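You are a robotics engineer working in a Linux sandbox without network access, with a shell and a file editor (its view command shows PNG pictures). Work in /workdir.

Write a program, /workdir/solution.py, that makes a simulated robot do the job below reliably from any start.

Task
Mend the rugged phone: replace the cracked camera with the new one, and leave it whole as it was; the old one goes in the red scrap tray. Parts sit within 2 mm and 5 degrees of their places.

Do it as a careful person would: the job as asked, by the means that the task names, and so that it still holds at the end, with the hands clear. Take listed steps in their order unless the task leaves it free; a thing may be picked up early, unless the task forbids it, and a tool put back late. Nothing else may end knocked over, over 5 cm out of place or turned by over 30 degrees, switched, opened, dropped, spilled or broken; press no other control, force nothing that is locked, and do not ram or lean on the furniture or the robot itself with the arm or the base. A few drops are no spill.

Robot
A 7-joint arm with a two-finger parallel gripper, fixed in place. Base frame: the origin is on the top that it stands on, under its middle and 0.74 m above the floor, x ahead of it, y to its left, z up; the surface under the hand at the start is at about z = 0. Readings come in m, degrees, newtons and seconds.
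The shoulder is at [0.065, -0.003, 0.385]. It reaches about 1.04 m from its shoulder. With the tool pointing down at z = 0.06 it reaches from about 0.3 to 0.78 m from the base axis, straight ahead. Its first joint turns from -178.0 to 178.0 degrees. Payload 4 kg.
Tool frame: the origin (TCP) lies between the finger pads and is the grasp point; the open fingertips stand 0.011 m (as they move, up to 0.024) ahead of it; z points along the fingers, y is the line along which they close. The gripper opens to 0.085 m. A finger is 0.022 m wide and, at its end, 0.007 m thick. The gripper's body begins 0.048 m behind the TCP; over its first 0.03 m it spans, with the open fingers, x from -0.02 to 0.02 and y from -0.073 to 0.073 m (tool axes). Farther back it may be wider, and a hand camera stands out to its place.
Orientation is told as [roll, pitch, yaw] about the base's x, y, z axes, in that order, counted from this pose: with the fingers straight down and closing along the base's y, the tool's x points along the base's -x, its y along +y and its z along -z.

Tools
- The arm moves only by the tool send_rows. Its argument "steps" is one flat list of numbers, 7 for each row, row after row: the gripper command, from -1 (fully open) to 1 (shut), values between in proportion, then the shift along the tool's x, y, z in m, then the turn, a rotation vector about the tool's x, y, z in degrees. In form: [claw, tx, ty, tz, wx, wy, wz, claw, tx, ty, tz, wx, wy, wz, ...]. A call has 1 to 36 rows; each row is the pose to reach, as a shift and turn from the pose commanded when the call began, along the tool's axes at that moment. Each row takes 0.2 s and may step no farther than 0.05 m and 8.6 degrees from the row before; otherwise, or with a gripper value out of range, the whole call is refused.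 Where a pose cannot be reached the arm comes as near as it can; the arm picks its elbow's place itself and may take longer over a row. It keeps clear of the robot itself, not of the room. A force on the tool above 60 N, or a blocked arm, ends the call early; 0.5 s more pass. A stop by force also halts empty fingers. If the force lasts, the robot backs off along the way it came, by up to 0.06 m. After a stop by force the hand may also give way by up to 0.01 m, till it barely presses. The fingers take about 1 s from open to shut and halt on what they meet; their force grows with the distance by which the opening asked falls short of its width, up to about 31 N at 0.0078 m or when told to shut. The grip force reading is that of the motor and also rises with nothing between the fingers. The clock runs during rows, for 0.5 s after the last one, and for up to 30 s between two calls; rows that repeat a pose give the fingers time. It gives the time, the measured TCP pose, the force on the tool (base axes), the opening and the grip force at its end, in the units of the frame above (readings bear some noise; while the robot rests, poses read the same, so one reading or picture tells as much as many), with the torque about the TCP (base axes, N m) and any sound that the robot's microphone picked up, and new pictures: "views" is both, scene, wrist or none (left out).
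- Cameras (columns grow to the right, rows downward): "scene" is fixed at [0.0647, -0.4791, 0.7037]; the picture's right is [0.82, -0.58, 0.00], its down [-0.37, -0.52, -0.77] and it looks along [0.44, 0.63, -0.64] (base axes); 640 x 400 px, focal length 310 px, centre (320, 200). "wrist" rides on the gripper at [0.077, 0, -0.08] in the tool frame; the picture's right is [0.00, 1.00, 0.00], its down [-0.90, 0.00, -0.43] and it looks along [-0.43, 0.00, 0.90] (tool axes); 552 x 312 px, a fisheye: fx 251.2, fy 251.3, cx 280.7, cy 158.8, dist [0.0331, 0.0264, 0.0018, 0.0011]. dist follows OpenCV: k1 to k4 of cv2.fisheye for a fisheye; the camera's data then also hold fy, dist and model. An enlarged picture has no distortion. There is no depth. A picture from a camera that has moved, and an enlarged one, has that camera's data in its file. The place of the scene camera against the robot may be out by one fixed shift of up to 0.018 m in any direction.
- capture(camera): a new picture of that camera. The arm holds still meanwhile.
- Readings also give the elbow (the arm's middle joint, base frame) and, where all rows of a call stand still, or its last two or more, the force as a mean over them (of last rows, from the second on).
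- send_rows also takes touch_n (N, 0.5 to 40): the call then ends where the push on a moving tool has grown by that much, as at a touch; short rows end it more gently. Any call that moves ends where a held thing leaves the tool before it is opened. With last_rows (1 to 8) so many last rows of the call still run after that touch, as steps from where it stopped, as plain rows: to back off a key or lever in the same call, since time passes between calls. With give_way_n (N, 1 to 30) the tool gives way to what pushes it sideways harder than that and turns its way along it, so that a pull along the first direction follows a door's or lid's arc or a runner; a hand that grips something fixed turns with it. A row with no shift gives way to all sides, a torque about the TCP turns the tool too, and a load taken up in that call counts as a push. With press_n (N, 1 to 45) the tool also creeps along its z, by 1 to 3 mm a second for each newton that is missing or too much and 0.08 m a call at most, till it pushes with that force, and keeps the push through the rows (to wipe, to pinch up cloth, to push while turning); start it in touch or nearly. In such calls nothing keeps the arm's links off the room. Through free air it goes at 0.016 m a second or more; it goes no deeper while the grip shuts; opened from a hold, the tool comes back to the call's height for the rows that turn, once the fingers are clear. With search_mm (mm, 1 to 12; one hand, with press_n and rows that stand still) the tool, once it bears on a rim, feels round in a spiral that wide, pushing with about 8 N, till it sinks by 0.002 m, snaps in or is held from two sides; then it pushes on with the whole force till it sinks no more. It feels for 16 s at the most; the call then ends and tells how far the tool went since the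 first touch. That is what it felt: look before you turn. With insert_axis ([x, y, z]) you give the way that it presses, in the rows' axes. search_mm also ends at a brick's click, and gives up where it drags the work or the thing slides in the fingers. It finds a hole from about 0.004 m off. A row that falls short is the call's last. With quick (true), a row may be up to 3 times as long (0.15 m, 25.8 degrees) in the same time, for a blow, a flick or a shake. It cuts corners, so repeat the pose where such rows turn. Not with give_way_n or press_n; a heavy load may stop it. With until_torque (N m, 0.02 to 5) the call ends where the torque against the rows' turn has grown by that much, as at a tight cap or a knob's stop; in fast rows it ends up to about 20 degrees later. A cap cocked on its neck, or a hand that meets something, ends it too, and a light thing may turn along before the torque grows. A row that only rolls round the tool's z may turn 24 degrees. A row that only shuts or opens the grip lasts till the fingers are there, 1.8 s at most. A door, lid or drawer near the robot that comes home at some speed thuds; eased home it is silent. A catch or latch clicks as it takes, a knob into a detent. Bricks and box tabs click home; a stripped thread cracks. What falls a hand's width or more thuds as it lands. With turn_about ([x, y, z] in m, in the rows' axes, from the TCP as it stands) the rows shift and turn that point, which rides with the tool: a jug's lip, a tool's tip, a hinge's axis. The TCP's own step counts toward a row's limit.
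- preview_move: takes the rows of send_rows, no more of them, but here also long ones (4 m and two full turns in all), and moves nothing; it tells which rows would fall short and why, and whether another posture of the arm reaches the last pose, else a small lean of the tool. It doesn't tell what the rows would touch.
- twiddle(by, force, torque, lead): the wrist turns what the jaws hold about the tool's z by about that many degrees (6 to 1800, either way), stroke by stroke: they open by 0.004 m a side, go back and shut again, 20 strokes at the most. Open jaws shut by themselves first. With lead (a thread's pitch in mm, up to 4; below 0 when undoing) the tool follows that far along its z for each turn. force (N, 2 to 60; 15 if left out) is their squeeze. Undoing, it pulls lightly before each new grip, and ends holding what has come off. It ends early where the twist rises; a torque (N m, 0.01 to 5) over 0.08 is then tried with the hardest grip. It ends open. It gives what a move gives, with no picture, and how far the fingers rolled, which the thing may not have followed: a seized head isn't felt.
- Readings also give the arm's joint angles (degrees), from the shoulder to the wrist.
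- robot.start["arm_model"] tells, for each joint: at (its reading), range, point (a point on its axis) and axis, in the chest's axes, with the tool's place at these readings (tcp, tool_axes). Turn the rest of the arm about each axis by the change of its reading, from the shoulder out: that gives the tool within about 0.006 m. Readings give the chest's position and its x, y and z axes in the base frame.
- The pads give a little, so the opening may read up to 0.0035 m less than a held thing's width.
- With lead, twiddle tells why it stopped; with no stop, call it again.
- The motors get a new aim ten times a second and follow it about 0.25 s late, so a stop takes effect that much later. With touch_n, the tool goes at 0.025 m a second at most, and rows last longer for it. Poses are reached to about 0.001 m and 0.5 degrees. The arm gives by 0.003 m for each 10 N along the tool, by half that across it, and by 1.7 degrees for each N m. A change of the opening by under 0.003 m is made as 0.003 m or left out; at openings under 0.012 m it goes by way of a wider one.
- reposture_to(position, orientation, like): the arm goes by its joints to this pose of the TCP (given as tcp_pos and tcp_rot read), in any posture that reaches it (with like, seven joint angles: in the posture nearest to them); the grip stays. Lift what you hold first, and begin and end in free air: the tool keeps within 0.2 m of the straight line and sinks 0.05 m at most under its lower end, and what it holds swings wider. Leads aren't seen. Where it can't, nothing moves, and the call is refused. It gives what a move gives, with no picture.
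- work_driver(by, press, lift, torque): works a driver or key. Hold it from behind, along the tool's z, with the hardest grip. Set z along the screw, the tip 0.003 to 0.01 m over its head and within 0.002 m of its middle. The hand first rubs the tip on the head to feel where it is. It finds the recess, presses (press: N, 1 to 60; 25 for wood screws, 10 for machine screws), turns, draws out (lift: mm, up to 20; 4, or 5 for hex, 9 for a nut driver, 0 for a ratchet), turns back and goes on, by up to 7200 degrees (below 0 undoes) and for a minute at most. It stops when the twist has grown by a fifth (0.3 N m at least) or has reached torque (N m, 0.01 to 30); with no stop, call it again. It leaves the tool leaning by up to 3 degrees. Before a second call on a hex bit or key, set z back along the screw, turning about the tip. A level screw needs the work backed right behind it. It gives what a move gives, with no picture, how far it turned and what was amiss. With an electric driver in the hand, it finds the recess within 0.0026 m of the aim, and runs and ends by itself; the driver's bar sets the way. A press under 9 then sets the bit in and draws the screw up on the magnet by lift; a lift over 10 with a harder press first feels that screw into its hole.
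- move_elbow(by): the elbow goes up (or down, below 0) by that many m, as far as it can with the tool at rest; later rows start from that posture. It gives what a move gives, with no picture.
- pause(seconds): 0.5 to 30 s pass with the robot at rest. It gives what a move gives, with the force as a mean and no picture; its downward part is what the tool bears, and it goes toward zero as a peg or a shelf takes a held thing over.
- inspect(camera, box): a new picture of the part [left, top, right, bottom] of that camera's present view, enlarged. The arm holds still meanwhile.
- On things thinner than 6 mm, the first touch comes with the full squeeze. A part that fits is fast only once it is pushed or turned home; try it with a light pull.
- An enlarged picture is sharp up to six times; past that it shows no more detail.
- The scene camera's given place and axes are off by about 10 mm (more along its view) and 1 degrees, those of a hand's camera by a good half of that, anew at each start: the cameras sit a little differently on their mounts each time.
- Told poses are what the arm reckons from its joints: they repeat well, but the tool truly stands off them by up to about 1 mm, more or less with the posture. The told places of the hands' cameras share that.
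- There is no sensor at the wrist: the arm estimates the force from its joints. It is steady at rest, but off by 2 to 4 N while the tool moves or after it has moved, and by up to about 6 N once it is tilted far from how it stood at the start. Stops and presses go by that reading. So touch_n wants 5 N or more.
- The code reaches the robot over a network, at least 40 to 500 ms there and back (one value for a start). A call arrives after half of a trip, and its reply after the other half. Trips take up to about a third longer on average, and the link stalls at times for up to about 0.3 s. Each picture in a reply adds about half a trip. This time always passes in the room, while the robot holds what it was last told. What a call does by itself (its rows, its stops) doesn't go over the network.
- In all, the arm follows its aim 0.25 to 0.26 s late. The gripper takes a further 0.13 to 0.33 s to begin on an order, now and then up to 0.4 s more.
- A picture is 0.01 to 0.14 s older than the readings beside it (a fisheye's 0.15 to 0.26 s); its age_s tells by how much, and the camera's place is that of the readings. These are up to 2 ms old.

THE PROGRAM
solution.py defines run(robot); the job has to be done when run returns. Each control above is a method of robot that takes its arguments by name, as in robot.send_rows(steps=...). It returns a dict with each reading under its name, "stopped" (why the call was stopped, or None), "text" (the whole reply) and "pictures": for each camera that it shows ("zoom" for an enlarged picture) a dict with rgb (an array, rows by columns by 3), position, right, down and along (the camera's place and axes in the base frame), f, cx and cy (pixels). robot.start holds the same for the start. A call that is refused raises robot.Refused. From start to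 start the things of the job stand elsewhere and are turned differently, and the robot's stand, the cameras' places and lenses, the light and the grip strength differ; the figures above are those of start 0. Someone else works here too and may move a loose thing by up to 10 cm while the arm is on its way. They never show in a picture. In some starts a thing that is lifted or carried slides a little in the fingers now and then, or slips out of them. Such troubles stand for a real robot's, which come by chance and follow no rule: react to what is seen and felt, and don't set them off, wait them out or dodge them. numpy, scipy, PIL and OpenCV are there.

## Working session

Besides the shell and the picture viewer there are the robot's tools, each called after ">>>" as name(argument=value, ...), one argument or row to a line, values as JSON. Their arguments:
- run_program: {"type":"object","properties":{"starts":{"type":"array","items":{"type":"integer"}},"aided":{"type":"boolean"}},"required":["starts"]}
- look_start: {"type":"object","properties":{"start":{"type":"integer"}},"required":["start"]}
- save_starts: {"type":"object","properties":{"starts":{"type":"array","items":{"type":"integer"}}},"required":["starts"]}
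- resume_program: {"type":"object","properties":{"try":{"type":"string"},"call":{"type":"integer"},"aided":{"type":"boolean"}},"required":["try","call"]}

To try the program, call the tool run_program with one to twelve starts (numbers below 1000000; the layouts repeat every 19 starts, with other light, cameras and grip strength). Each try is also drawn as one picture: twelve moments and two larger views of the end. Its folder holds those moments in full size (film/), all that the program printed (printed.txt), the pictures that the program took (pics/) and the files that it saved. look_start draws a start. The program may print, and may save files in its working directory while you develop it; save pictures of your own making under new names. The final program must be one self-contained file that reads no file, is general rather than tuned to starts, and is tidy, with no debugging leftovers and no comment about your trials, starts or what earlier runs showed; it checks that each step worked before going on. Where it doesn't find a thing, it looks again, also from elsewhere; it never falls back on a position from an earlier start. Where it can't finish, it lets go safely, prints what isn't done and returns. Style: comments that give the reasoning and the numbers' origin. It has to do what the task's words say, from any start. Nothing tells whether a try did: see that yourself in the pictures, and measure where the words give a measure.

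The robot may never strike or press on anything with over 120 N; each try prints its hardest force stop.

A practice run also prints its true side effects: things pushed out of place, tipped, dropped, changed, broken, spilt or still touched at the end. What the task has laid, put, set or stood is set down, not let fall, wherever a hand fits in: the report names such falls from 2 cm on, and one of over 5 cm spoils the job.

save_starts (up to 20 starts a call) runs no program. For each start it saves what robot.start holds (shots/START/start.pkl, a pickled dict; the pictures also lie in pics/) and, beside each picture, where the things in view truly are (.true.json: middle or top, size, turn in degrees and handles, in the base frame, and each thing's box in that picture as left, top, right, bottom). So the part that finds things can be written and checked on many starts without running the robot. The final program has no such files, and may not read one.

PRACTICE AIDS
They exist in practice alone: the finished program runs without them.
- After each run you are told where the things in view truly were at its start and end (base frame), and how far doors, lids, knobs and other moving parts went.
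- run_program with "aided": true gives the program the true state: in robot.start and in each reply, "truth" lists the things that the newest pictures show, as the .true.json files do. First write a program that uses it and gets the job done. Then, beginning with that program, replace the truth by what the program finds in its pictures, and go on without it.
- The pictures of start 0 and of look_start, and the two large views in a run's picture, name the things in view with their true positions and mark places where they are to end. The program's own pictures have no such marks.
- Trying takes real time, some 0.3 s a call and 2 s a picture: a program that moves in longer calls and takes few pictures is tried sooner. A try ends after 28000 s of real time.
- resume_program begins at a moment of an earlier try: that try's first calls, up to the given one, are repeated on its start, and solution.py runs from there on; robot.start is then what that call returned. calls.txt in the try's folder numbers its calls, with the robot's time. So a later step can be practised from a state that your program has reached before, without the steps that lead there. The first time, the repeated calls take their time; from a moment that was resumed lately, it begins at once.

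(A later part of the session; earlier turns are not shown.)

```bash
cd /workdir && ls && cat build.sh && wc -l src/*.py && cat runs/027_start512/log.txt | head -150
```

```text
base.py
build.sh
col.py
ed.py
g12.txt
g6.txt
geo.py
geo2.py
geo3.py
inj.py
lay.py
lib.py
mont.py
ov.py
pics
res.py
runs
shots
solution.py
src
src_v1
start0
t1.py
tb.py
tc.py
tt.py
v
x1.py
#!/bin/bash
cd /workdir; cat src/[a-e]_*.py > lib.py; cp lib.py solution.py
[ "$1" = final ] || cat $1 src/z_debug.py >> solution.py
python3 -c "import lib"
   81 src/a_head.py
   96 src/b_things.py
  222 src/c_sight.py
  152 src/d_arm.py
  495 src/e_job.py
   47 src/z_debug.py
 1093 total
== survey
== find_phone
1 send 3  t 1.2 [460.3 285.6 355.0 0.1 0.0 -0.1] F [0.0, -0.1, 0.1] w 85.1 j4,7 79.9 139.2   
2 send 7  t 3.3 [344.5 395.4 300.0 -9.2 0.3 -0.1] F [-0.6, -0.1, 0.0] w 85.1 j4,7 86.8 110.2   
3    see cover [0.16, 0.22, 0.21] None  r90 1.3s
5 send 8  t 7.2 [259.1 548.7 299.5 6.9 -0.4 0.1] F [-0.2, 0.2, 0.0] w 85.1 j4,7 64.2 109.1   
6    see cover [0.84, 0.66, 0.66] [292.44 555.12 26.75 5.41 -0.25 -0.34]  r90 1.2s
== calibrate
7 send 6  t 10.4 [-20.0 -0.1 169.9 0.6 -0.1 -0.2] F [-0.8, -0.4, -0.7] w 85.1 j4,7 70.8 108.1   
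8    see cover [0.87, 0.67, 0.66] [-0.15 0.60 27.27 0.03 -0.12 -0.41]  r30 0.1s
9 send 13  t 13.9 [-0.6 -29.7 100.7 -80.2 0.1 -0.2] F [-0.2, 0.5, -0.2] w 85.1 j4,7 77.4 43.7   
10    see cover [0.87, 0.7, 0.77] [-0.45 -1.47 26.86 -0.08 0.34 0.13]  r30 0.1s
11 send 13  t 17.4 [-9.7 -9.7 85.0 -160.2 0.0 -0.3] F [0.1, 0.5, 0.4] w 85.1 j4,7 75.4 -23.4   
12    see cover [0.83, 0.69, 0.73] [0.01 -0.17 27.06 0.03 0.30 -0.20]  r30 0.1s
13 send 22  t 22.8 [0.6 -60.5 84.8 0.3 0.0 -0.3] F [-0.4, 0.2, 0.3] w 85.1 j4,7 83.4 107.0   
14 send 2  t 23.8 [-0.2 -59.5 85.0 0.1 -0.4 0.0] F [-0.1, -0.1, 0.5] w 85.1 j4,7 83.9 106.5   
15    see cover [0.84, 0.7, 0.66] [0.45 -0.15 27.11 0.01 0.07 0.03]  r30 0.1s
16 send 4  t 25.5 [14.5 -0.5 79.7 -0.2 0.3 0.1] F [0.2, 0.2, 0.1] w 85.1 j4,7 68.3 108.9   
17    see cover [0.89, 0.71, 0.69] [-0.07 -0.22 26.91 0.05 -0.14 0.03]  r30 0.1s
18 send 2  t 27.9 [14.7 -0.4 80.1 -0.3 0.3 0.1] F [0.3, 0.3, 0.2] w 19.9 j4,7 68.4 108.9   
19 send 3  t 29.1 [20.2 -0.1 66.9 0.2 0.0 0.2] F [-0.3, 0.6, 0.5] w 19.9 j4,7 67.8 109.5   
20 send 13 {'touch_n': 6} t 32.0 [20.3 0.1 61.2 0.2 0.1 0.1] F [-0.5, 0.6, 1.5] w 19.9 j4,7 67.6 109.4 stopped in row 11: the force on the tool changed  
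21 send 3  t 33.2 [20.0 -0.4 75.7 0.2 0.1 0.2] F [-0.5, 1.1, 0.0] w 19.9 j4,7 67.9 109.4   
mount [-1.11 -0.90 -0.56 -0.10 0.54 0.16] sag 0.11 phone [290.48 556.58 0.00 5.75 0.00 0.00]
== find new camera
22 send 2  t 35.3 [20.0 -0.4 75.4 0.3 0.1 0.2] F [-0.5, 1.2, 0.0] w 85.1 j4,7 67.9 109.4   
23 send 7  t 37.6 [10.1 119.2 200.2 -0.3 -0.3 0.0] F [-0.9, 0.7, -0.5] w 85.1 j4,7 19.6 111.1   
24    see new camera [0.89, 0.45, 0.41] [45.18 105.13 13.22 0.07 -0.52 1.06]  r130 0.6s
25 send 6  t 40.2 [36.0 104.1 71.7 0.1 0.2 -0.3] F [0.2, 1.0, 0.7] w 85.1 j4,7 27.8 112.6   
26    see new camera [0.87, 0.31, 0.38] [45.19 105.21 14.52 -0.02 0.08 0.19]  r25 0.2s
== find scrap tray
27 send 6  t 42.4 [8.3 120.0 200.7 0.1 0.0 0.1] F [0.2, -0.6, -0.8] w 85.1 j4,7 19.8 111.4   
28    see scrap tray [0.46, 0.54, 0.76] None  r130 0.1s
29 send 10  t 45.4 [8.6 -119.7 199.9 0.1 0.0 0.1] F [-0.2, 1.1, -0.6] w 85.1 j4,7 90.8 113.0   
30    see scrap tray [0.85, 0.45, 0.51] [38.88 -149.47 6.78 0.03 0.03 -0.02]  r130 0.1s
31 send 5  t 47.4 [49.8 -149.9 129.8 0.1 0.0 0.1] F [-0.1, 0.2, -0.1] w 85.1 j4,7 93.0 116.2   
32    see scrap tray [0.82, 0.49, 0.5] [40.08 -149.66 4.28 0.11 0.12 0.03]  r25 0.1s
33 send 10  t 50.2 [-154.7 -29.0 249.2 0.1 0.1 -0.3] F [-0.1, 0.2, -1.4] w 85.1 j4,7 84.1 93.7   
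PRINT Done: finding the phone and its parts.
== take_off cover
== find cover
35 send 9  t 52.8 [19.3 -0.0 130.3 -0.0 -0.1 -0.1] F [-0.3, 0.4, 0.3] w 85.1 j4,7 67.0 109.3   
36    see cover [0.89, 0.69, 0.7] [-0.33 -0.03 26.81 0.02 -0.19 -0.02]  r25 0.6s
== pick cover
== best_grip cover
   -> best_grip [0 0 0]
37 send 4  t 55.1 [-0.7 -0.3 68.4 0.1 0.0 0.4] F [-0.5, 0.5, -0.6] w 85.1 j4,7 71.0 106.4   
38 send 2  t 56.8 [-0.6 -0.3 68.5 0.1 0.0 0.4] F [-0.5, 0.4, -0.6] w 66.1 j4,7 71.0 106.4   
39    see cover [0.96, 0.72, 0.7] [0.18 -0.13 26.91 0.01 0.10 0.05]  r8 0.2s
40 send 6 {'touch_n': 8} t 59.0 [-0.3 -0.1 48.6 0.1 -0.0 -0.3] F [-0.8, 1.0, -0.3] w 66.1 j4,7 69.9 106.0   
41 send 2  t 61.2 [-0.4 0.1 49.1 0.1 0.0 -0.2] F [-0.8, 1.0, -0.2] w 58.1 j4,7 70.0 106.1   
42 send 9  t 63.7 [-0.1 0.1 61.1 0.1 0.0 -0.2] F [-0.8, 0.8, -0.9] w 58.1 j4,7 70.0 107.0  HEARD pop 
43    see cover [0.95, 0.69, 0.66] [0.20 0.29 38.80 0.01 0.10 0.07] hand [0.27 0.24 -22.29 -0.04 0.10 0.27] r10 0.1s
== put_down
44 send 3  t 65.2 [-0.0 0.4 64.5 0.1 -0.0 -0.3] F [-0.8, 0.3, -0.5] w 58.1 j4,7 69.9 107.1   
45 send 12  t 67.9 [-188.3 0.6 64.8 -0.0 -0.1 -0.2] F [0.1, 0.3, 0.5] w 42.7 j4,7 86.1 87.7 stopped in row 11: the held thing left the tool;  
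PRINT Once more, since the part slipped out of the fingers.
== recover
46 send 3  t 69.1 [-188.4 0.6 64.7 -0.0 -0.1 -0.1] F [0.1, 0.1, 0.5] w 0.0 j4,7 86.1 87.7   
== take_off cover
== put_down
47 send 3  t 70.4 [-188.2 0.1 65.9 -0.0 -0.1 -0.1] F [0.1, -0.4, 0.7] w 0.0 j4,7 86.2 87.7   
PRINT Once more, since the cover is no longer in the fingers.
== recover
48 send 3  t 71.6 [-188.2 -0.0 65.8 -0.0 -0.1 -0.1] F [0.1, -0.4, 0.7] w 0.0 j4,7 86.2 87.7   
== take_off cover
== find cover
49 send 2  t 74.0 [-188.2 -0.0 65.8 -0.0 -0.1 -0.1] F [0.1, -0.4, 0.7] w 85.1 j4,7 86.2 87.7   
50 send 4  t 75.4 [-177.1 1.0 130.5 -0.0 -0.1 -0.1] F [-0.2, 0.7, 0.6] w 85.1 j4,7 84.9 89.5   
51    see cover [0.86, 0.69, 0.64] [-175.30 -3.28 -0.46 -0.43 0.07 0.07]  r25 0.6s
== pick cover
== best_grip cover
   -> best_grip [0 0 0]
52 send 4  t 77.7 [-175.1 -4.2 66.4 -0.0 -0.1 -0.1] F [0.1, 1.4, -0.1] w 85.1 j4,7 86.5 88.1   
53 send 2  t 79.3 [-175.1 -4.1 66.4 -0.0 -0.1 -0.1] F [0.1, 1.4, -0.1] w 66.5 j4,7 86.5 88.1   
54    see cover [0.92, 0.68, 0.67] [-175.01 -3.25 -0.06 -0.43 0.08 0.03]  r8 0.1s
55 send 13 {'touch_n': 8} t 82.8 [-175.2 -3.2 20.9 -0.5 -0.1 -0.1] F [-0.7, 0.2, 0.2] w 66.5 j4,7 85.8 87.2   
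56 send 2  t 84.9 [-175.2 -3.3 21.0 -0.5 0.2 0.2] F [-0.7, 0.5, -0.2] w 58.1 j4,7 86.1 87.4   
57 send 9  t 87.3 [-174.9 -3.0 32.8 -0.5 0.2 0.2] F [-1.0, 0.5, -0.8] w 58.1 j4,7 86.2 87.5   
58    see cover [0.9, 0.66, 0.68] [-175.22 -3.14 12.08 -0.66 0.11 0.10] hand [-0.29 -0.24 -20.71 -0.11 -0.09 -0.10] r10 0.1s
== put_down
59 send 6  t 89.4 [-174.8 -2.8 63.6 -0.5 0.2 0.2] F [0.2, 1.2, -0.9] w 58.1 j4,7 86.5 87.7   
60 send 3  t 90.7 [-188.1 -4.2 62.5 -0.1 -0.2 -0.2] F [-0.4, 0.8, -0.5] w 58.1 j4,7 87.1 87.7   
61    see cover [0.92, 0.64, 0.7] [-188.06 -4.50 41.20 -0.20 -0.25 -0.26] hand [0.00 -0.27 -21.30 -0.05 -0.05 -0.06] r10 0.1s
== lower_onto
62 send 11 {'touch_n': 7} t 93.7 [-188.5 -3.6 31.2 0.4 0.2 0.1] F [-0.3, 1.5, -0.5] w 58.1 j4,7 86.8 87.7   
63 send 18 {'touch_n': 6} t 97.3 [-188.2 -2.9 20.9 0.4 0.2 0.1] F [-0.2, 0.9, 0.8] w 58.1 j4,7 86.5 87.4 stopped in row 15: the force on the tool changed  
   -> lower_onto -5.58
== let_go
64 send 2  t 98.6 [-188.2 -3.1 20.8 0.4 0.2 0.1] F [-0.4, 1.2, -0.2] w 66.5 j4,7 86.6 87.4   
65 send 5  t 100.2 [-188.2 -3.5 42.8 0.4 0.2 0.1] F [-1.2, 0.2, 0.2] w 66.5 j4,7 87.0 87.6   
66    see cover [0.91, 0.71, 0.68] [-188.76 -3.23 -0.26 0.26 0.08 0.01]  r8 0.1s
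PRINT Done: taking off the cover.
== take_off camera guard
== find camera guard
67 send 2  t 101.9 [-188.2 -3.6 42.6 0.4 0.2 0.1] F [-1.2, 0.3, 0.1] w 85.1 j4,7 87.0 87.6   
68 send 5  t 103.5 [-188.4 -3.6 66.4 0.4 0.2 0.1] F [-1.2, 1.3, -0.7] w 85.1 j4,7 87.2 87.7   
69 send 9  t 105.9 [37.6 -0.4 71.5 -0.1 0.3 0.1] F [-0.2, 0.5, -0.4] w 85.1 j4,7 64.9 110.5   
70    see camera guard [0.9, 0.44, 0.41] [37.96 0.03 27.08 -0.00 0.15 0.06]  r25 0.3s
== pick camera guard
== best_grip camera guard
   -> best_grip [0 0 0]
71 send 3  t 107.7 [37.8 -0.3 72.5 -0.0 -0.1 -0.3] F [0.1, 0.3, -0.5] w 85.1 j4,7 64.8 110.2   
72 send 2  t 109.3 [37.8 -0.4 72.4 -0.0 -0.1 -0.3] F [0.1, 0.5, -0.6] w 42.0 j4,7 64.8 110.2   
73    see camera guard [0.92, 0.4, 0.39] [37.95 -0.03 27.14 0.02 0.15 0.04]  r8 0.1s
74 send 7 {'touch_n': 8} t 111.6 [38.3 0.3 51.2 -0.0 -0.1 0.3] F [-0.3, 0.1, 0.2] w 42.0 j4,7 65.2 110.1   
75 send 2  t 113.8 [38.2 -0.0 51.6 -0.0 -0.1 0.2] F [-0.3, -2.0, 0.6] w 33.6 j4,7 65.2 110.1   
76 send 9  t 116.2 [37.6 0.2 63.7 -0.0 -0.1 0.4] F [-0.2, 0.1, -0.6] w 33.6 j4,7 65.5 110.1  HEARD pop 
77    see camera guard [0.83, 0.3, 0.38] [37.70 0.03 39.11 -0.45 -0.58 -0.22] hand [0.03 -0.29 -24.58 -0.40 -0.48 -0.62] r10 0.1s
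== put_down
78 send 3  t 117.8 [37.7 0.0 66.5 -0.0 -0.1 0.4] F [0.0, 0.5, -0.3] w 33.6 j4,7 65.5 110.1   
79 send 9  t 120.2 [-27.5 104.0 66.1 0.4 0.5 0.6] F [-1.1, 0.7, 0.2] w 33.6 j4,7 43.5 105.6   
80    see camera guard [0.84, 0.44, 0.3] [-27.89 104.18 41.84 0.06 0.64 0.06] hand [-0.18 -0.07 -24.26 -0.29 0.13 -0.53] r10 0.1s
== lower_onto
81 send 11 {'touch_n': 7} t 123.3 [-28.4 103.8 35.3 0.4 0.1 0.3] F [-0.6, -0.1, -0.2] w 33.6 j4,7 42.8 105.2   
82 send 18 {'touch_n': 6} t 126.0 [-28.2 104.2 29.6 0.4 0.1 0.3] F [-0.9, 0.5, 0.3] w 33.6 j4,7 42.5 105.2 stopped in row 11: the force on the tool changed  
   -> lower_onto 0.22
== let_go
83 send 2  t 127.3 [-28.2 103.8 29.4 0.4 -0.1 0.5] F [-0.1, 0.9, -0.3] w 42.0 j4,7 43.3 105.0   
84 send 5  t 128.9 [-28.0 104.2 51.8 0.4 -0.1 0.5] F [-0.9, 0.2, -1.0] w 42.0 j4,7 43.6 105.0   
85    see camera guard [0.85, 0.87, 0.87] [-28.63 104.11 4.67 0.35 0.24 0.09]  r8 0.1s
PRINT Done: taking off the guard.
== scrap cracked camera
== find scrap tray
86 send 2  t 130.9 [-28.0 104.1 51.4 0.4 -0.1 0.5] F [-1.0, 0.2, -1.1] w 85.1 j4,7 43.6 105.0   
87 send 4  t 132.4 [-28.1 103.6 65.9 0.4 -0.1 0.5] F [-1.0, 0.4, -0.7] w 85.1 j4,7 44.0 105.0   
88 send 11  t 135.2 [51.0 -149.0 130.7 0.5 -0.2 0.0] F [0.4, -0.2, 0.6] w 85.1 j4,7 92.6 115.1   
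89    see scrap tray [0.85, 0.59, 0.44] [40.18 -149.63 4.50 0.07 0.09 0.04]  r25 0.1s
== find cracked camera
90 send 7  t 137.4 [38.0 -0.3 72.1 -0.0 0.0 -0.2] F [0.9, -0.3, -0.1] w 85.1 j4,7 64.7 109.1   
91    see cracked camera [0.93, 0.43, 0.33] [38.46 0.04 26.89 0.05 -0.17 0.17]  r25 0.2s
== pick cracked camera
== best_grip cracked camera
   -> best_grip [0 0 0]
92 send 3  t 139.1 [39.1 0.4 71.9 -0.0 0.0 -0.2] F [0.7, -0.6, -0.2] w 85.1 j4,7 64.4 109.2   
93 send 2  t 141.0 [39.4 -0.0 71.7 -0.0 0.3 0.1] F [0.5, -0.5, -0.2] w 33.6 j4,7 64.6 109.4   
94    see cracked camera [0.91, 0.36, 0.33] [38.01 -0.24 27.05 0.03 0.10 0.13]  r8 0.1s
95 send 6 {'touch_n': 8} t 143.2 [37.6 0.1 52.0 -0.0 -0.1 -0.1] F [0.6, 0.2, 0.5] w 33.6 j4,7 64.9 109.5   
96 send 2  t 144.6 [37.7 0.1 52.4 -0.0 -0.2 -0.1] F [0.6, 0.2, 0.9] w 25.9 j4,7 64.9 109.5  HEARD pop 
97 send 9  t 147.0 [37.9 0.3 64.3 -0.0 -0.2 -0.1] F [0.3, 1.1, -0.5] w 25.9 j4,7 64.9 109.6   
98    see cracked camera [0.88, 0.29, 0.36] [38.06 0.06 39.16 -0.13 -0.08 0.07] hand [0.03 -0.22 -25.13 -0.08 0.12 0.17] r10 0.0s
99 send 3  t 148.4 [37.7 -0.4 66.8 -0.0 -0.2 -0.1] F [0.1, 0.7, -0.2] w 25.9 j4,7 65.1 109.6   
100 send 10  t 151.1 [40.0 -148.7 67.1 -0.0 -0.1 -0.1] F [0.4, -0.1, 0.5] w 25.9 j4,7 94.8 110.8   
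101    see cracked camera [0.9, 0.35, 0.33] [40.24 -148.99 41.18 -0.16 0.03 0.08] hand [0.18 -0.21 -25.91 -0.11 0.13 0.18] r10 0.0s
== lower_onto
102 send 10 {'touch_n': 7} t 153.9 [39.1 -149.5 38.9 -0.1 -0.1 0.0] F [0.1, -0.3, 1.2] w 25.9 j4,7 94.9 111.1   
103 send 18 {'touch_n': 6} t 156.3 [39.1 -149.2 35.1 -0.0 -0.1 -0.1] F [0.2, -0.9, 1.8] w 25.9 j4,7 94.8 110.9 stopped in row 9: the force on the tool changed   
   -> lower_onto 0.66
== let_go
104 send 2  t 157.7 [39.1 -149.3 35.0 0.5 -0.1 -0.1] F [0.6, -0.7, 1.0] w 33.9 j4,7 94.8 111.2   
```

```bash
cd /workdir && cat src/a_head.py src/b_things.py
```

```text
"""Replace the cracked camera of the rugged phone.

The leaflet builds the phone up as camera, guard, cover. So the cover and the
guard come off and are laid aside, the cracked camera goes into the scrap tray,
and the new camera, the guard and the cover are pushed home in that order.

A seat takes its part from under 2 mm off, and the hand camera sits several mm
off its told place. So that camera is first calibrated on the cover, and each part
is then measured in the fingers and against its seat by fitting its edges.

Units are mm, degrees and newtons. A pose is a 4 x 4 matrix in the base frame.
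A thing's own frame has its origin in the middle of its foot, z up, and x along
the phone toward the camera's end. The "hand" is the tool frame turned over in
the same way: z up, x away from the hand camera, y the line of closing.
"""

from dataclasses import dataclass, replace
from itertools import product

import cv2
import numpy as np
from scipy.optimize import least_squares
from scipy.spatial.transform import Rotation


class Setback(Exception):
    """A step did not work, but may on another attempt."""


class GiveUp(Exception):
    """The job cannot go on."""


# --------------------------------------------------------------------- poses

def pose(x=0.0, y=0.0, z=0.0, yaw=0.0, pitch=0.0, roll=0.0):
    out = np.eye(4)
    out[:3, :3] = Rotation.from_euler("ZYX", [yaw, pitch, roll], degrees=True).as_matrix()
    out[:3, 3] = x, y, z
    return out


def numbers(p):
    """x, y, z, yaw, pitch, roll: the inverse of pose()."""
    return np.r_[p[:3, 3], Rotation.from_matrix(p[:3, :3]).as_euler("ZYX", degrees=True)]


def between(a, b):
    """Pose b as seen from pose a."""
    return np.linalg.solve(a, b)


def carry(p, points):
    """Points given in the frame p, told in the frame that p is given in."""
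    return np.asarray(points, float) @ p[:3, :3].T + p[:3, 3]


def raised(p, by):
    return pose(z=by) @ p


def heading(p):
    return np.degrees(np.arctan2(p[1, 0], p[0, 0]))


def lean(p):
    return np.degrees(np.arccos(np.clip(p[2, 2], -1, 1)))


def level(p):
    return pose(*p[:3, 3], heading(p))


def wrap(angle):
    return (angle + 180) % 360 - 180


def unit(v):
    return v / np.maximum(np.linalg.norm(v, axis=-1, keepdims=True), 1e-9)


# -------------------------------------------------------------------- things
# Sizes are the things' own, measured in close-ups from several sides and, for
# the heights, by touch.

BOARD_TOP = 5.0         # the green board over the bench
PHONE_TOP = 37.0        # the shut cover, the highest thing on the board

BRIGHT, DARK = 1, -1    # how a face looks against what lies beyond its edge


def edges(xy, normals, z, shade, wall):
    """Rows of x, y, z, the way off the face (2), its shade, its wall's height.

    Where a wall of the face's own colour is in view, the contrast lies at the
    wall's foot and not at its top.
    """
    return np.c_[xy, np.full(len(xy), z), normals, np.tile([shade, wall], (len(xy), 1))]


def oblong(x, length, width, z, shade, wall=0.0, corner=1.0, gap=1.5, hole=False):
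    """The straight sides of a face, or of a hole in one, about (x, 0)."""
    rows = []
    for normal, out, span in (((1, 0), length, width), ((-1, 0), length, width),
                              ((0, 1), width, length), ((0, -1), width, length)):
        half = span / 2 - corner
        along = np.linspace(-half, half, max(2, round(2 * half / gap)))
        normals = np.tile(normal, (len(along), 1))
        xy = [x, 0] + normals * out / 2 + normals[:, ::-1] * along[:, None]
        rows.append(edges(xy, -normals if hole else normals, z, shade, wall))
    return np.vstack(rows)


def lens_pair(radius, z, shade, wall=0.0, hole=False):
    """Two discs or holes, 13 mm apart as the lenses are."""
    angle = np.radians(np.arange(5, 360, 10))
    normals = np.c_[np.cos(angle), np.sin(angle)]
    return np.vstack([edges([0, y] + radius * normals, -normals if hole else normals,
                            z, shade, wall) for y in (-6.5, 6.5)])


@dataclass(frozen=True, eq=False)
class Thing:
    name: str
    size: tuple                 # along x, along y, up to the face that is matched
    edges: np.ndarray = None
    grain: float = None         # mm a pixel at which it is searched for
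    period: int = 180           # the turn after which it looks the same
    slack: tuple = (4, 10)      # how far its height and lean may be off a guess
    blocks: tuple = None        # its shape, if no box: x, length, width, top of each step
    seat: tuple = None          # the place of its foot in the phone
    bite: float = 0.0           # height of the fingertips over its foot when held
    push: float = 0.0           # N that take it home, with a margin


CAMERA_EDGES = np.vstack([oblong(0, 13, 26, 5.0, BRIGHT, corner=1.5, gap=1),
                          lens_pair(4.65, 5.8, DARK, wall=0.6)])

# The rounded fingertips ride over whatever is under 2 mm high. So a bite of
# 1.2 mm clears the 1.5 mm frame round a camera, and takes 3.8 mm of the camera.
# The parts snap in at about 15, 17 and 26 N.
OLD_CAMERA = Thing("cracked camera", (13, 26, 5), CAMERA_EDGES, 0.5,
                   seat=(38, 0, 27.2), bite=1.2)
NEW_CAMERA = Thing("new camera", (13, 26, 5), CAMERA_EDGES, 0.5,
                   seat=(38, 0, 27.2), bite=1.2, push=22)
GUARD = Thing("camera guard", (20.6, 33.6, 7.2),
              np.vstack([oblong(0, 20.6, 33.6, 7.2, BRIGHT, corner=3, gap=1),
                         lens_pair(4.63, 7.2, BRIGHT, hole=True)]),
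              0.5, seat=(38, 0, 27.2), bite=1.8, push=24)
COVER = Thing("cover", (122, 58, 10),
              np.vstack([oblong(0, 122, 58, 10, BRIGHT, wall=10, corner=10, gap=3)]
                        + [oblong(x, 3.15, 38.2, 10.25, DARK, wall=0.25, gap=3)
                           for x in range(-48, 7, 9)]),     # seven black ribs
              1.0, period=360, seat=(0, 0, 27.0), bite=2.5, push=36)
# The open phone is known by its battery's white label. Its frame lies on the
# bench, under the middle of the cover.
PHONE = Thing("phone", (164, 104, 33.1), oblong(-21.05, 54.05, 38, 33.1, BRIGHT, gap=1),
              1.0, period=360, slack=(0.5, 0.2),    # holder, clamps, body, battery:
              blocks=((0, 164, 104, 19), (0, 148, 44, 24.5), (0, 122, 58, 27.2),
                      (-21, 61, 45, 33.1)))
TRAY = Thing("scrap tray", (70, 90, 20),
             oblong(0, 70, 90, 20, BRIGHT, wall=18, corner=10, gap=3),
             3.0, slack=(4, 0.2), blocks=((0, 70, 90, 20), (0, 62, 82, 4)))     # rim, floor
FOAM = Thing("block under the new camera", (9, 21, 9))


def corners(thing, where):
    return carry(where, np.array(list(product((-0.5, 0.5), (-0.5, 0.5), (0, 1)))) * thing.size)


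def box_round(thing, where, margin):
    """Points that take in a thing's edges with a margin."""
    low, high = thing.edges[:, :2].min(axis=0) - margin, thing.edges[:, :2].max(axis=0) + margin
    return carry(where, [(x, y, thing.size[2]) for x in (low[0], 0, high[0])
                         for y in (low[1], 0, high[1])])
```

```bash
cd /workdir && cat src/c_sight.py
```

```text
# --------------------------------------------------------------------- sight

GOOD_FIT, SURE_FIT = 0.62, 0.8      # shares of the edges; a chance likeness gets about half
UPRIGHT = (0, 0)                    # pitch and roll
LEANING = (0, 25), (0, 45), (15, 0), (30, 0), (55, 0)   # a fit pulls in from between these


class View:
    """A picture together with the pose of the camera that took it."""

    def __init__(self, picture, camera):
        self.picture = picture
        self.rgb = np.asarray(picture["rgb"], np.float32)
        self.camera = camera

    def project(self, points):
        p = self.picture
        v = (np.asarray(points, float) - self.camera[:3, 3]) @ self.camera[:3, :3]
        if p.get("model") == "fisheye":
            angle = np.arctan2(np.hypot(v[..., :1], v[..., 1:2]), v[..., 2:])
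            bend = 1 + sum(k * angle ** (2 * i + 2) for i, k in enumerate(p["dist"]))
            xy = unit(v[..., :2]) * angle * bend
        else:
            xy = v[..., :2] / np.maximum(v[..., 2:], 1.0)
        # The told centre counts from the first pixel's corner, not its middle.
        return xy * [p["f"], p.get("fy", p["f"])] + [p["cx"] - 0.5, p["cy"] - 0.5]

    def shows(self, pixels):
        return np.all((pixels > 3) & (pixels < np.array(self.rgb.shape[1::-1]) - 4), axis=-1)

    def grey(self, thing):
        """Red, which is bright on the parts and dark on board and bench."""
        red, green, _ = cv2.split(cv2.GaussianBlur(self.rgb, (0, 0), 0.8))
        # The tray's walls shade one another, so it goes by hue alone.
        return 250 * (red - green) / (red + green + 10) if thing is TRAY else red

    def colours(self, points):
        return sample(self.rgb, self.project(points)[None])[0]


def told_camera(picture):
    out = pose(*np.multiply(picture["position"], 1000))
    axes = np.column_stack([picture["right"], picture["down"], picture["along"]])
    out[:3, :3] = Rotation.from_matrix(axes).as_matrix()
    return out


def sample(image, pixels):
    return cv2.remap(image, np.clip(pixels, -9, 9999).astype(np.float32), None, cv2.INTER_CUBIC)


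def grid(frame, radius, grain):
    """Points of a frame's xy plane; rows go along x and columns along y."""
    steps = np.arange(-round(radius / grain), round(radius / grain) + 1) * grain
    return carry(frame, np.stack(np.meshgrid(steps, steps, [0], indexing="ij"), -1)[:, :, 0])


def visible_edges(thing, eye):
    """Edge points as they show from eye (thing's frame), and their ways bright to dark."""
    points = thing.edges[:, :3].copy()
    normals = np.c_[thing.edges[:, 3:5], np.zeros(len(points))]
    facing = np.sum((eye - points) * normals, axis=1) > 0
    points[facing, 2] -= thing.edges[facing, 6]
    return points, normals * thing.edges[:, 5:6]


def match(view, thing, guess, radius, swing, tilt, count=3):
    """The likeliest poses within radius and swing of guess, in guess's plane.

    The picture is redrawn as from straight above, and the directions of its
    gradients, which do not depend on the light, are compared with the edges'.
    tilt is the pitch and roll of the thing out of that plane.
    """
    grain, top = max(thing.grain, radius / 170), thing.size[2]     # no finer than the picture
    half = int((np.hypot(*thing.edges[:, :2].T).max() + top / 2 + 4) / grain)
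    pixels = view.project(grid(guess @ pose(z=top), radius + half * grain, grain / 2))
    plan = cv2.GaussianBlur(sample(view.grey(thing), pixels), (0, 0), 1.6)[::2, ::2]
    seen = cv2.erode(view.shows(pixels)[::2, ::2].astype(np.uint8), np.ones((5, 5)))
    slope = -np.dstack(np.gradient(plan)) * seen[..., None]
    slope /= np.linalg.norm(slope, axis=2, keepdims=True) + 4    # 4 grey levels: noise

    step = np.degrees(3 / half)     # moves the outermost edge by under 3 pixels
    swing = swing if any(tilt) else min(swing, thing.period / 2)
    tilted = pose(0, 0, top, 0, *tilt) @ pose(z=-top)
    eye = between(guess, view.camera)[:3, 3]
    best = best_yaw = -1.0
    for yaw in np.linspace(-swing, swing, 2 * int(np.ceil(swing / step)) + 1):
        turn = pose(yaw=yaw) @ tilted
        points, normals = visible_edges(thing, carry(np.linalg.inv(turn), eye))
        points, normals = carry(turn, points), normals @ turn[:3, :3].T
        points = eye + (points - eye) * (top - eye[2]) / (points[:, 2:] - eye[2])
        cells = np.clip(np.round(points[:, :2] / grain), -half, half).astype(int) + half
        stencil = np.zeros((2 * half + 1, 2 * half + 1, 2), np.float32)
        np.add.at(stencil, tuple(cells.T), normals[:, :2] / len(points))
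        score = cv2.matchTemplate(slope, stencil, cv2.TM_CCORR)
        best_yaw, best = np.where(score > best, yaw, best_yaw), np.maximum(score, best)

    found, middle = [], len(best) // 2
    while len(found) < count and best.max() > 0.2:
        i, j = np.unravel_index(best.argmax(), best.shape)
        step = pose((i - middle) * grain, (j - middle) * grain, 0, best_yaw[i, j])
        found.append(guess @ step @ tilted)
        cv2.circle(best, (int(j), int(i)), 6, -1, -1)
    return found


def trace(view, grey, where, points, normals, reach):
    """Seek each edge within reach pixels: where, which way, and whether it is there."""
    pixels, along, beyond = (view.project(carry(where, points + 0.1 * way))
                             for way in (0, np.cross([0, 0, 1], normals), normals))
    across = unit(along - pixels)[:, ::-1] * [1, -1]
    across *= np.sign(np.sum((beyond - pixels) * across, axis=1))[:, None]
    steps = np.arange(-np.ceil(reach), np.ceil(reach) + 0.1, 0.5)
    profile = sample(grey, pixels[:, None] + steps[:, None] * across[:, None])
    fall = profile[:, :-2] - profile[:, 2:]
    peak = 1 + np.argmax((fall * np.exp(-0.5 * (steps[1:-1] / reach) ** 2))[:, 1:-1], axis=1)
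    a, b, c = (fall[np.arange(len(peak)), peak + i] for i in (-1, 0, 1))
    shift = steps[peak + 1] + np.clip((a - c) / np.minimum(a - 2 * b + c, -1e-6), -1, 1) / 4
    clear = (b > 3) & (b >= a) & (b >= c) & view.shows(pixels)
    return pixels + shift[:, None] * across, across, clear


def fit(view, thing, guess):
    """Draw a thing's edges onto the picture's: its pose and the share that agree.

    The unknowns are the six numbers of the step from guess, and a seventh that
    takes up that bright faces look about a third of a pixel too large.
    """
    grey = view.grey(thing)
    points, normals = visible_edges(thing, between(guess, view.camera)[:3, 3])
    scale = view.picture["f"] / between(view.camera, guess)[2, 3]    # pixels a mm
    height, tilt = thing.slack
    doubt = np.array([10, 10, height, 10, tilt, tilt, 0.1])
    usual = np.array([0, 0, 0, 0, 0, 0, 0.35])
    x = usual.copy()
    for grains in (2.5, 1.5, 1.0, 0.5, 0.5):
        reach = max(3.0, grains * thing.grain * scale)
        found, across, clear = trace(view, grey, guess @ pose(*x[:6]), points, normals, reach)

        def miss(x):
            drawn = view.project(carry(guess @ pose(*x[:6]), points))
            return np.sum((drawn - found) * across, axis=1) + x[6]

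        slopes = np.column_stack([(miss(x + d) - miss(x)) * 100 for d in np.eye(7) / 100])
        for _ in range(4):
            error = miss(x)
            weighted = slopes.T * (clear / (1 + (5 * error / reach) ** 2))
            x -= np.linalg.solve(weighted @ slopes + np.diag(doubt ** -2.0),
                                 weighted @ error + (x - usual) / doubt ** 2)
    agree = clear & (np.abs(miss(x)) < max(1.0, 0.3 * thing.grain * scale))
    return guess @ pose(*x[:6]), agree.mean()


def has_its_colours(view, thing, where):
    """Tell apart things whose outlines are alike."""
    def colours(xy):
        return view.colours(carry(where, np.c_[xy, np.full(len(xy), thing.size[2])])).T + 1

    def blueness(xy):
        red, _, blue = np.median(colours(xy), axis=1)
        return blue / red

    if thing is TRAY:       # red from rim to rim, and not the cover's orange
        red, green, blue = colours(list(product(range(-32, 33, 16), range(-40, 41, 10))))
        return np.mean((red > 1.5 * green) & (green < 2.2 * blue)) > 0.85
    if thing is COVER:      # its ribs alone would also fit end for end, or one rib along
        (red, green, _), (ribs, _, _) = (
            np.median([colours([(x, y) for x in along]) for y in range(-12, 13, 4)], axis=0)
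            for along in ((-56, 15, 56), (-48, 6)))
        return np.all(red > 1.35 * green) and ribs.max() < 0.7 * red.min()  # truly 2 and 0.3
    if thing in (OLD_CAMERA, NEW_CAMERA, GUARD):
        face = blueness([(x, 0) for x in range(-5, 6)])     # gold 0.2, steel 0.7
        if thing is GUARD:
            return face < 0.42
        blue_rings = blueness(lens_pair(3.9, 0, DARK)[:, :2]) > 1.35 * face
        return face > 0.42 and blue_rings == (thing is NEW_CAMERA)
    return True


def recognise(view, thing, trials, radius, swing):
    """A thing's pose, if it shows near one of the trials: pairs of a guess and a tilt."""
    best, best_share = None, GOOD_FIT
    for guess, tilt in trials:
        for rough in match(view, thing, guess, radius, swing, tilt):
            found, share = fit(view, thing, rough)
            if share > best_share and has_its_colours(view, thing, found):
                # Of two headings that look alike, take the one nearer to the guess.
                turns = round(wrap(heading(guess) - heading(found)) / thing.period)
                best, best_share = found @ pose(yaw=turns * thing.period), share
        if best_share > SURE_FIT:
            break
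    return best


def is_bare(view, points):
    """Which points of a grid lie on plain board or bench: both have little red."""
    pixels = view.project(points)
    logs = np.log(np.maximum(sample(cv2.GaussianBlur(view.rgb, (0, 0), 1.2), pixels), 0) + 10)
    hue = logs - logs.mean(axis=2, keepdims=True)   # stays the same in a shadow
    step = cv2.morphologyEx(hue, cv2.MORPH_GRADIENT, np.ones((3, 3))).max(axis=2)
    return view.shows(pixels) & (hue[..., 0] < 0) & (step < 0.12)


def orange_on_green(view):
    """Where the cover may be, from afar: each orange patch's promise and middle.

    The promise is the area in mm2, up to the cover's own, times the share of
    green round about. So green or orange furniture alone counts for little.
    """
    cell = 5
    points = grid(pose(z=PHONE_TOP), 900, cell)     # as far as the arm reaches
    pixels = view.project(points)
    red, green, blue = cv2.split(sample(cv2.GaussianBlur(view.rgb, (0, 0), 1), pixels))
    board = (green > 1.15 * red) & (green > 1.15 * blue) & (green > 20)
    board = cv2.blur(board.astype(np.float32), (240 // cell, 240 // cell))  # the board's width
    orange = (red > 1.5 * green) & (green > 1.5 * blue) & (red > 40) & view.shows(pixels)
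    orange = cv2.morphologyEx(orange.astype(np.uint8), cv2.MORPH_CLOSE, np.ones((3, 3)))   # ribs
    count, labels = cv2.connectedComponents(orange)
    return [(min(patch.sum() * cell ** 2, np.prod(COVER.size[:2])) * board[patch].mean(),
             points[patch].mean(axis=0)) for patch in (labels == i for i in range(1, count))]
```

```bash
cd /workdir && cat src/d_arm.py
```

```text
# ----------------------------------------------------------------------- arm

FULL_OPENING = 85.0
FINGER_WIDTH, FINGER_THICKNESS, HAND_RADIUS = 22.0, 7.0, 73.0
TOUCH = 6       # N, safely over the 2 to 4 N by which the force reading may be off
GIVE = 1.1      # mm a newton that the hand may stay behind its aim, with the arm stretched out
TO_TOOL = np.array([-1, 1, -1])     # hand axes to tool axes


def tip_length(opening):
    """From the TCP down to the fingertips, which swing on 57 mm links.

    The offsets make it 11 mm when open and 24 mm when shut, as specified.
    """
    return np.sqrt(57.15 ** 2 - (opening / 2 - 5.7) ** 2) - 32.9


class Arm:
    """Moves and pictures in mm and in the hand's frame."""

    def __init__(self, robot):
        self.robot = robot
        self.reading = robot.start
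        self.opening = FULL_OPENING     # as asked for; 0 is the full squeeze
        self.sounds = ""
        self.sag = 0.0                  # told height minus true height
        self.mount = np.eye(4)          # true hand camera as seen from the told one
        self.lens = robot.start["pictures"]["wrist"]
        self.stalk = between(self.hand, told_camera(self.lens))
        model = robot.start["arm_model"]
        joints = 1000 * np.add(model["point"], robot.start["chest position"])
        self.shoulder = np.r_[joints[0, :2], joints[1, 2]]
        self.span = np.linalg.norm(np.diff(joints[1::2], axis=0), axis=1).sum()
        self.hand_length = 1000 * np.linalg.norm(np.subtract(model["tcp"], model["point"][5]))

    @property
    def hand(self):
        x, y, z = np.multiply(self.reading["tcp_pos"], 1000)
        return pose(x, y, z - self.sag, *self.reading["tcp_rot"][::-1])

    @property
    def width(self):
        return 1000 * self.reading["grip_width"]

    def bearing(self, p):
        x, y = p[:2, 3] - self.shoulder[:2]
        return np.degrees(np.arctan2(y, x))

    def wrist_roll(self, hand):
        """The last joint's angle at this pose, with the elbow straight up."""
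        return wrap(180 + heading(hand) - self.bearing(hand))

    def reaches(self, hand, spare=10):
        """Whether the wrist gets there; 10 mm to spare keep the elbow bent by 20 degrees."""
        wrist = carry(hand, [0, 0, self.hand_length])
        return np.linalg.norm(wrist - self.shoulder) < self.span - spare

    def drawn_in(self, hand, spare=10):
        """The pose, shifted toward the robot as far as it takes to reach it."""
        inward = pose(*2 * unit(self.shoulder[:2] - hand[:2, 3]))
        while not self.reaches(hand, spare):
            hand = inward @ hand
        return hand

    def leaned_out(self, hand):
        """The pose, tipped about the fingertips as far as it takes to reach it."""
        tips = pose(*carry(hand, [0, 0, -tip_length(self.width)]), self.bearing(hand))
        for angle in np.arange(0, 35, 0.5):
            leaning = tips @ pose(pitch=-angle) @ between(tips, hand)
            if self.reaches(leaning):
                return leaning
        raise GiveUp("a place is out of reach")

    def follow(self, path, **options):
        """Run through poses; True if the call was stopped on the way.

        Rows count from the commanded pose but are reckoned from the measured
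        one, so each call also takes out the error that the last one left.
        """
        rows = []
        for hand in path:
            step = between(self.hand, hand)
            turn = Rotation.from_matrix(step[:3, :3]).as_rotvec(degrees=True)
            rows += [1 - 2 * self.opening / FULL_OPENING,
                     *(TO_TOOL * step[:3, 3] / 1000), *(TO_TOOL * turn)]
        self.reading = self.robot.send_rows(steps=[float(v) for v in rows], **options)
        self.sounds += f" {self.reading.get('heard', '')}"
        stopped = self.reading["stopped"] or ""
        if "left the tool" in stopped:
            raise Setback("the part slipped out of the fingers")
        if "out of reach" in self.reading["text"]:
            raise Setback("a pose was out of reach")
        if stopped and "touch_n" not in options:
            raise Setback(f"the arm was {stopped}")
        return bool(stopped)

    def line(self, goal, stride):
        """Poses from here to goal: round the base, and turning the way that the wrist can."""
        base = pose(*self.shoulder[:2])
        swing = wrap(self.bearing(goal) - self.bearing(self.hand))
        start = numbers(between(base, self.hand))
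        end = numbers(between(base @ pose(yaw=swing), goal))
        change = end - start
        change[3] = wrap(change[3])
        roll = self.reading["joint angles"][6]
        roll += wrap(self.wrist_roll(self.hand) - roll) + change[3]
        if abs(roll) > 195:     # up to there the arm makes do by swinging its elbow
            change[3] -= np.sign(roll) * 360
        arc = np.radians(swing) * max(np.hypot(*start[:2]), np.hypot(*end[:2]))
        turn = np.linalg.norm(change[3:] + [swing, 0, 0])
        count = int(max(np.linalg.norm([arc, *change[:3]]) / stride, turn / 7.5)) + 1   # under 8.6
        return [base @ pose(yaw=swing * part) @ pose(*(start + change * part))
                for part in np.arange(1, count + 1) / count]

    def move(self, goal, stride=35):
        """Go there by stride mm a row, and rest for two rows so that pictures are true."""
        path = [self.drawn_in(hand, 3) for hand in self.line(goal, stride)] + [goal] * 2
        for i in range(0, len(path), 22):   # keeps a call's turn under 180 degrees
            self.follow(path[i:i + 22])

    def feel(self, gap, force=TOUCH):
        """Go down by gap and on until the push has grown by force; False if it never does."""
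        start, depth = self.hand, gap + GIVE * force
        count = min(34, int(np.ceil(depth)))
        path = [raised(start, -depth * (i + 1) / count) for i in range(count)]
        if self.follow(path, touch_n=force):
            return True
        # Take back the part of the way that only bent the arm.
        self.follow(self.line(raised(self.hand, self.hand[2, 3] - path[-1][2, 3]), 8))
        return False

    def grip(self, opening):
        if opening != self.opening:
            self.opening = min(opening, FULL_OPENING)
            self.follow([self.hand] * 2)

    def view(self, picture):
        return View(picture, raised(told_camera(picture), -self.sag) @ self.mount)

    def wide_view(self):
        return self.view(self.robot.capture(camera="wrist")["pictures"]["wrist"])

    def close_view(self, points):
        """An enlarged picture from the hand camera that takes in these points."""
        whole = View(self.lens, self.hand @ self.stalk @ self.mount)
        pixels, size = whole.project(points), np.array(whole.rgb.shape[1::-1])
        low = np.clip(pixels.min(axis=0), 0, size - 40)
        high = np.clip(pixels.max(axis=0), low + 40, size)
        reply = self.robot.inspect(camera="wrist", box=[int(v) for v in (*low, *high)])
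        return self.view(reply["pictures"]["zoom"])
```

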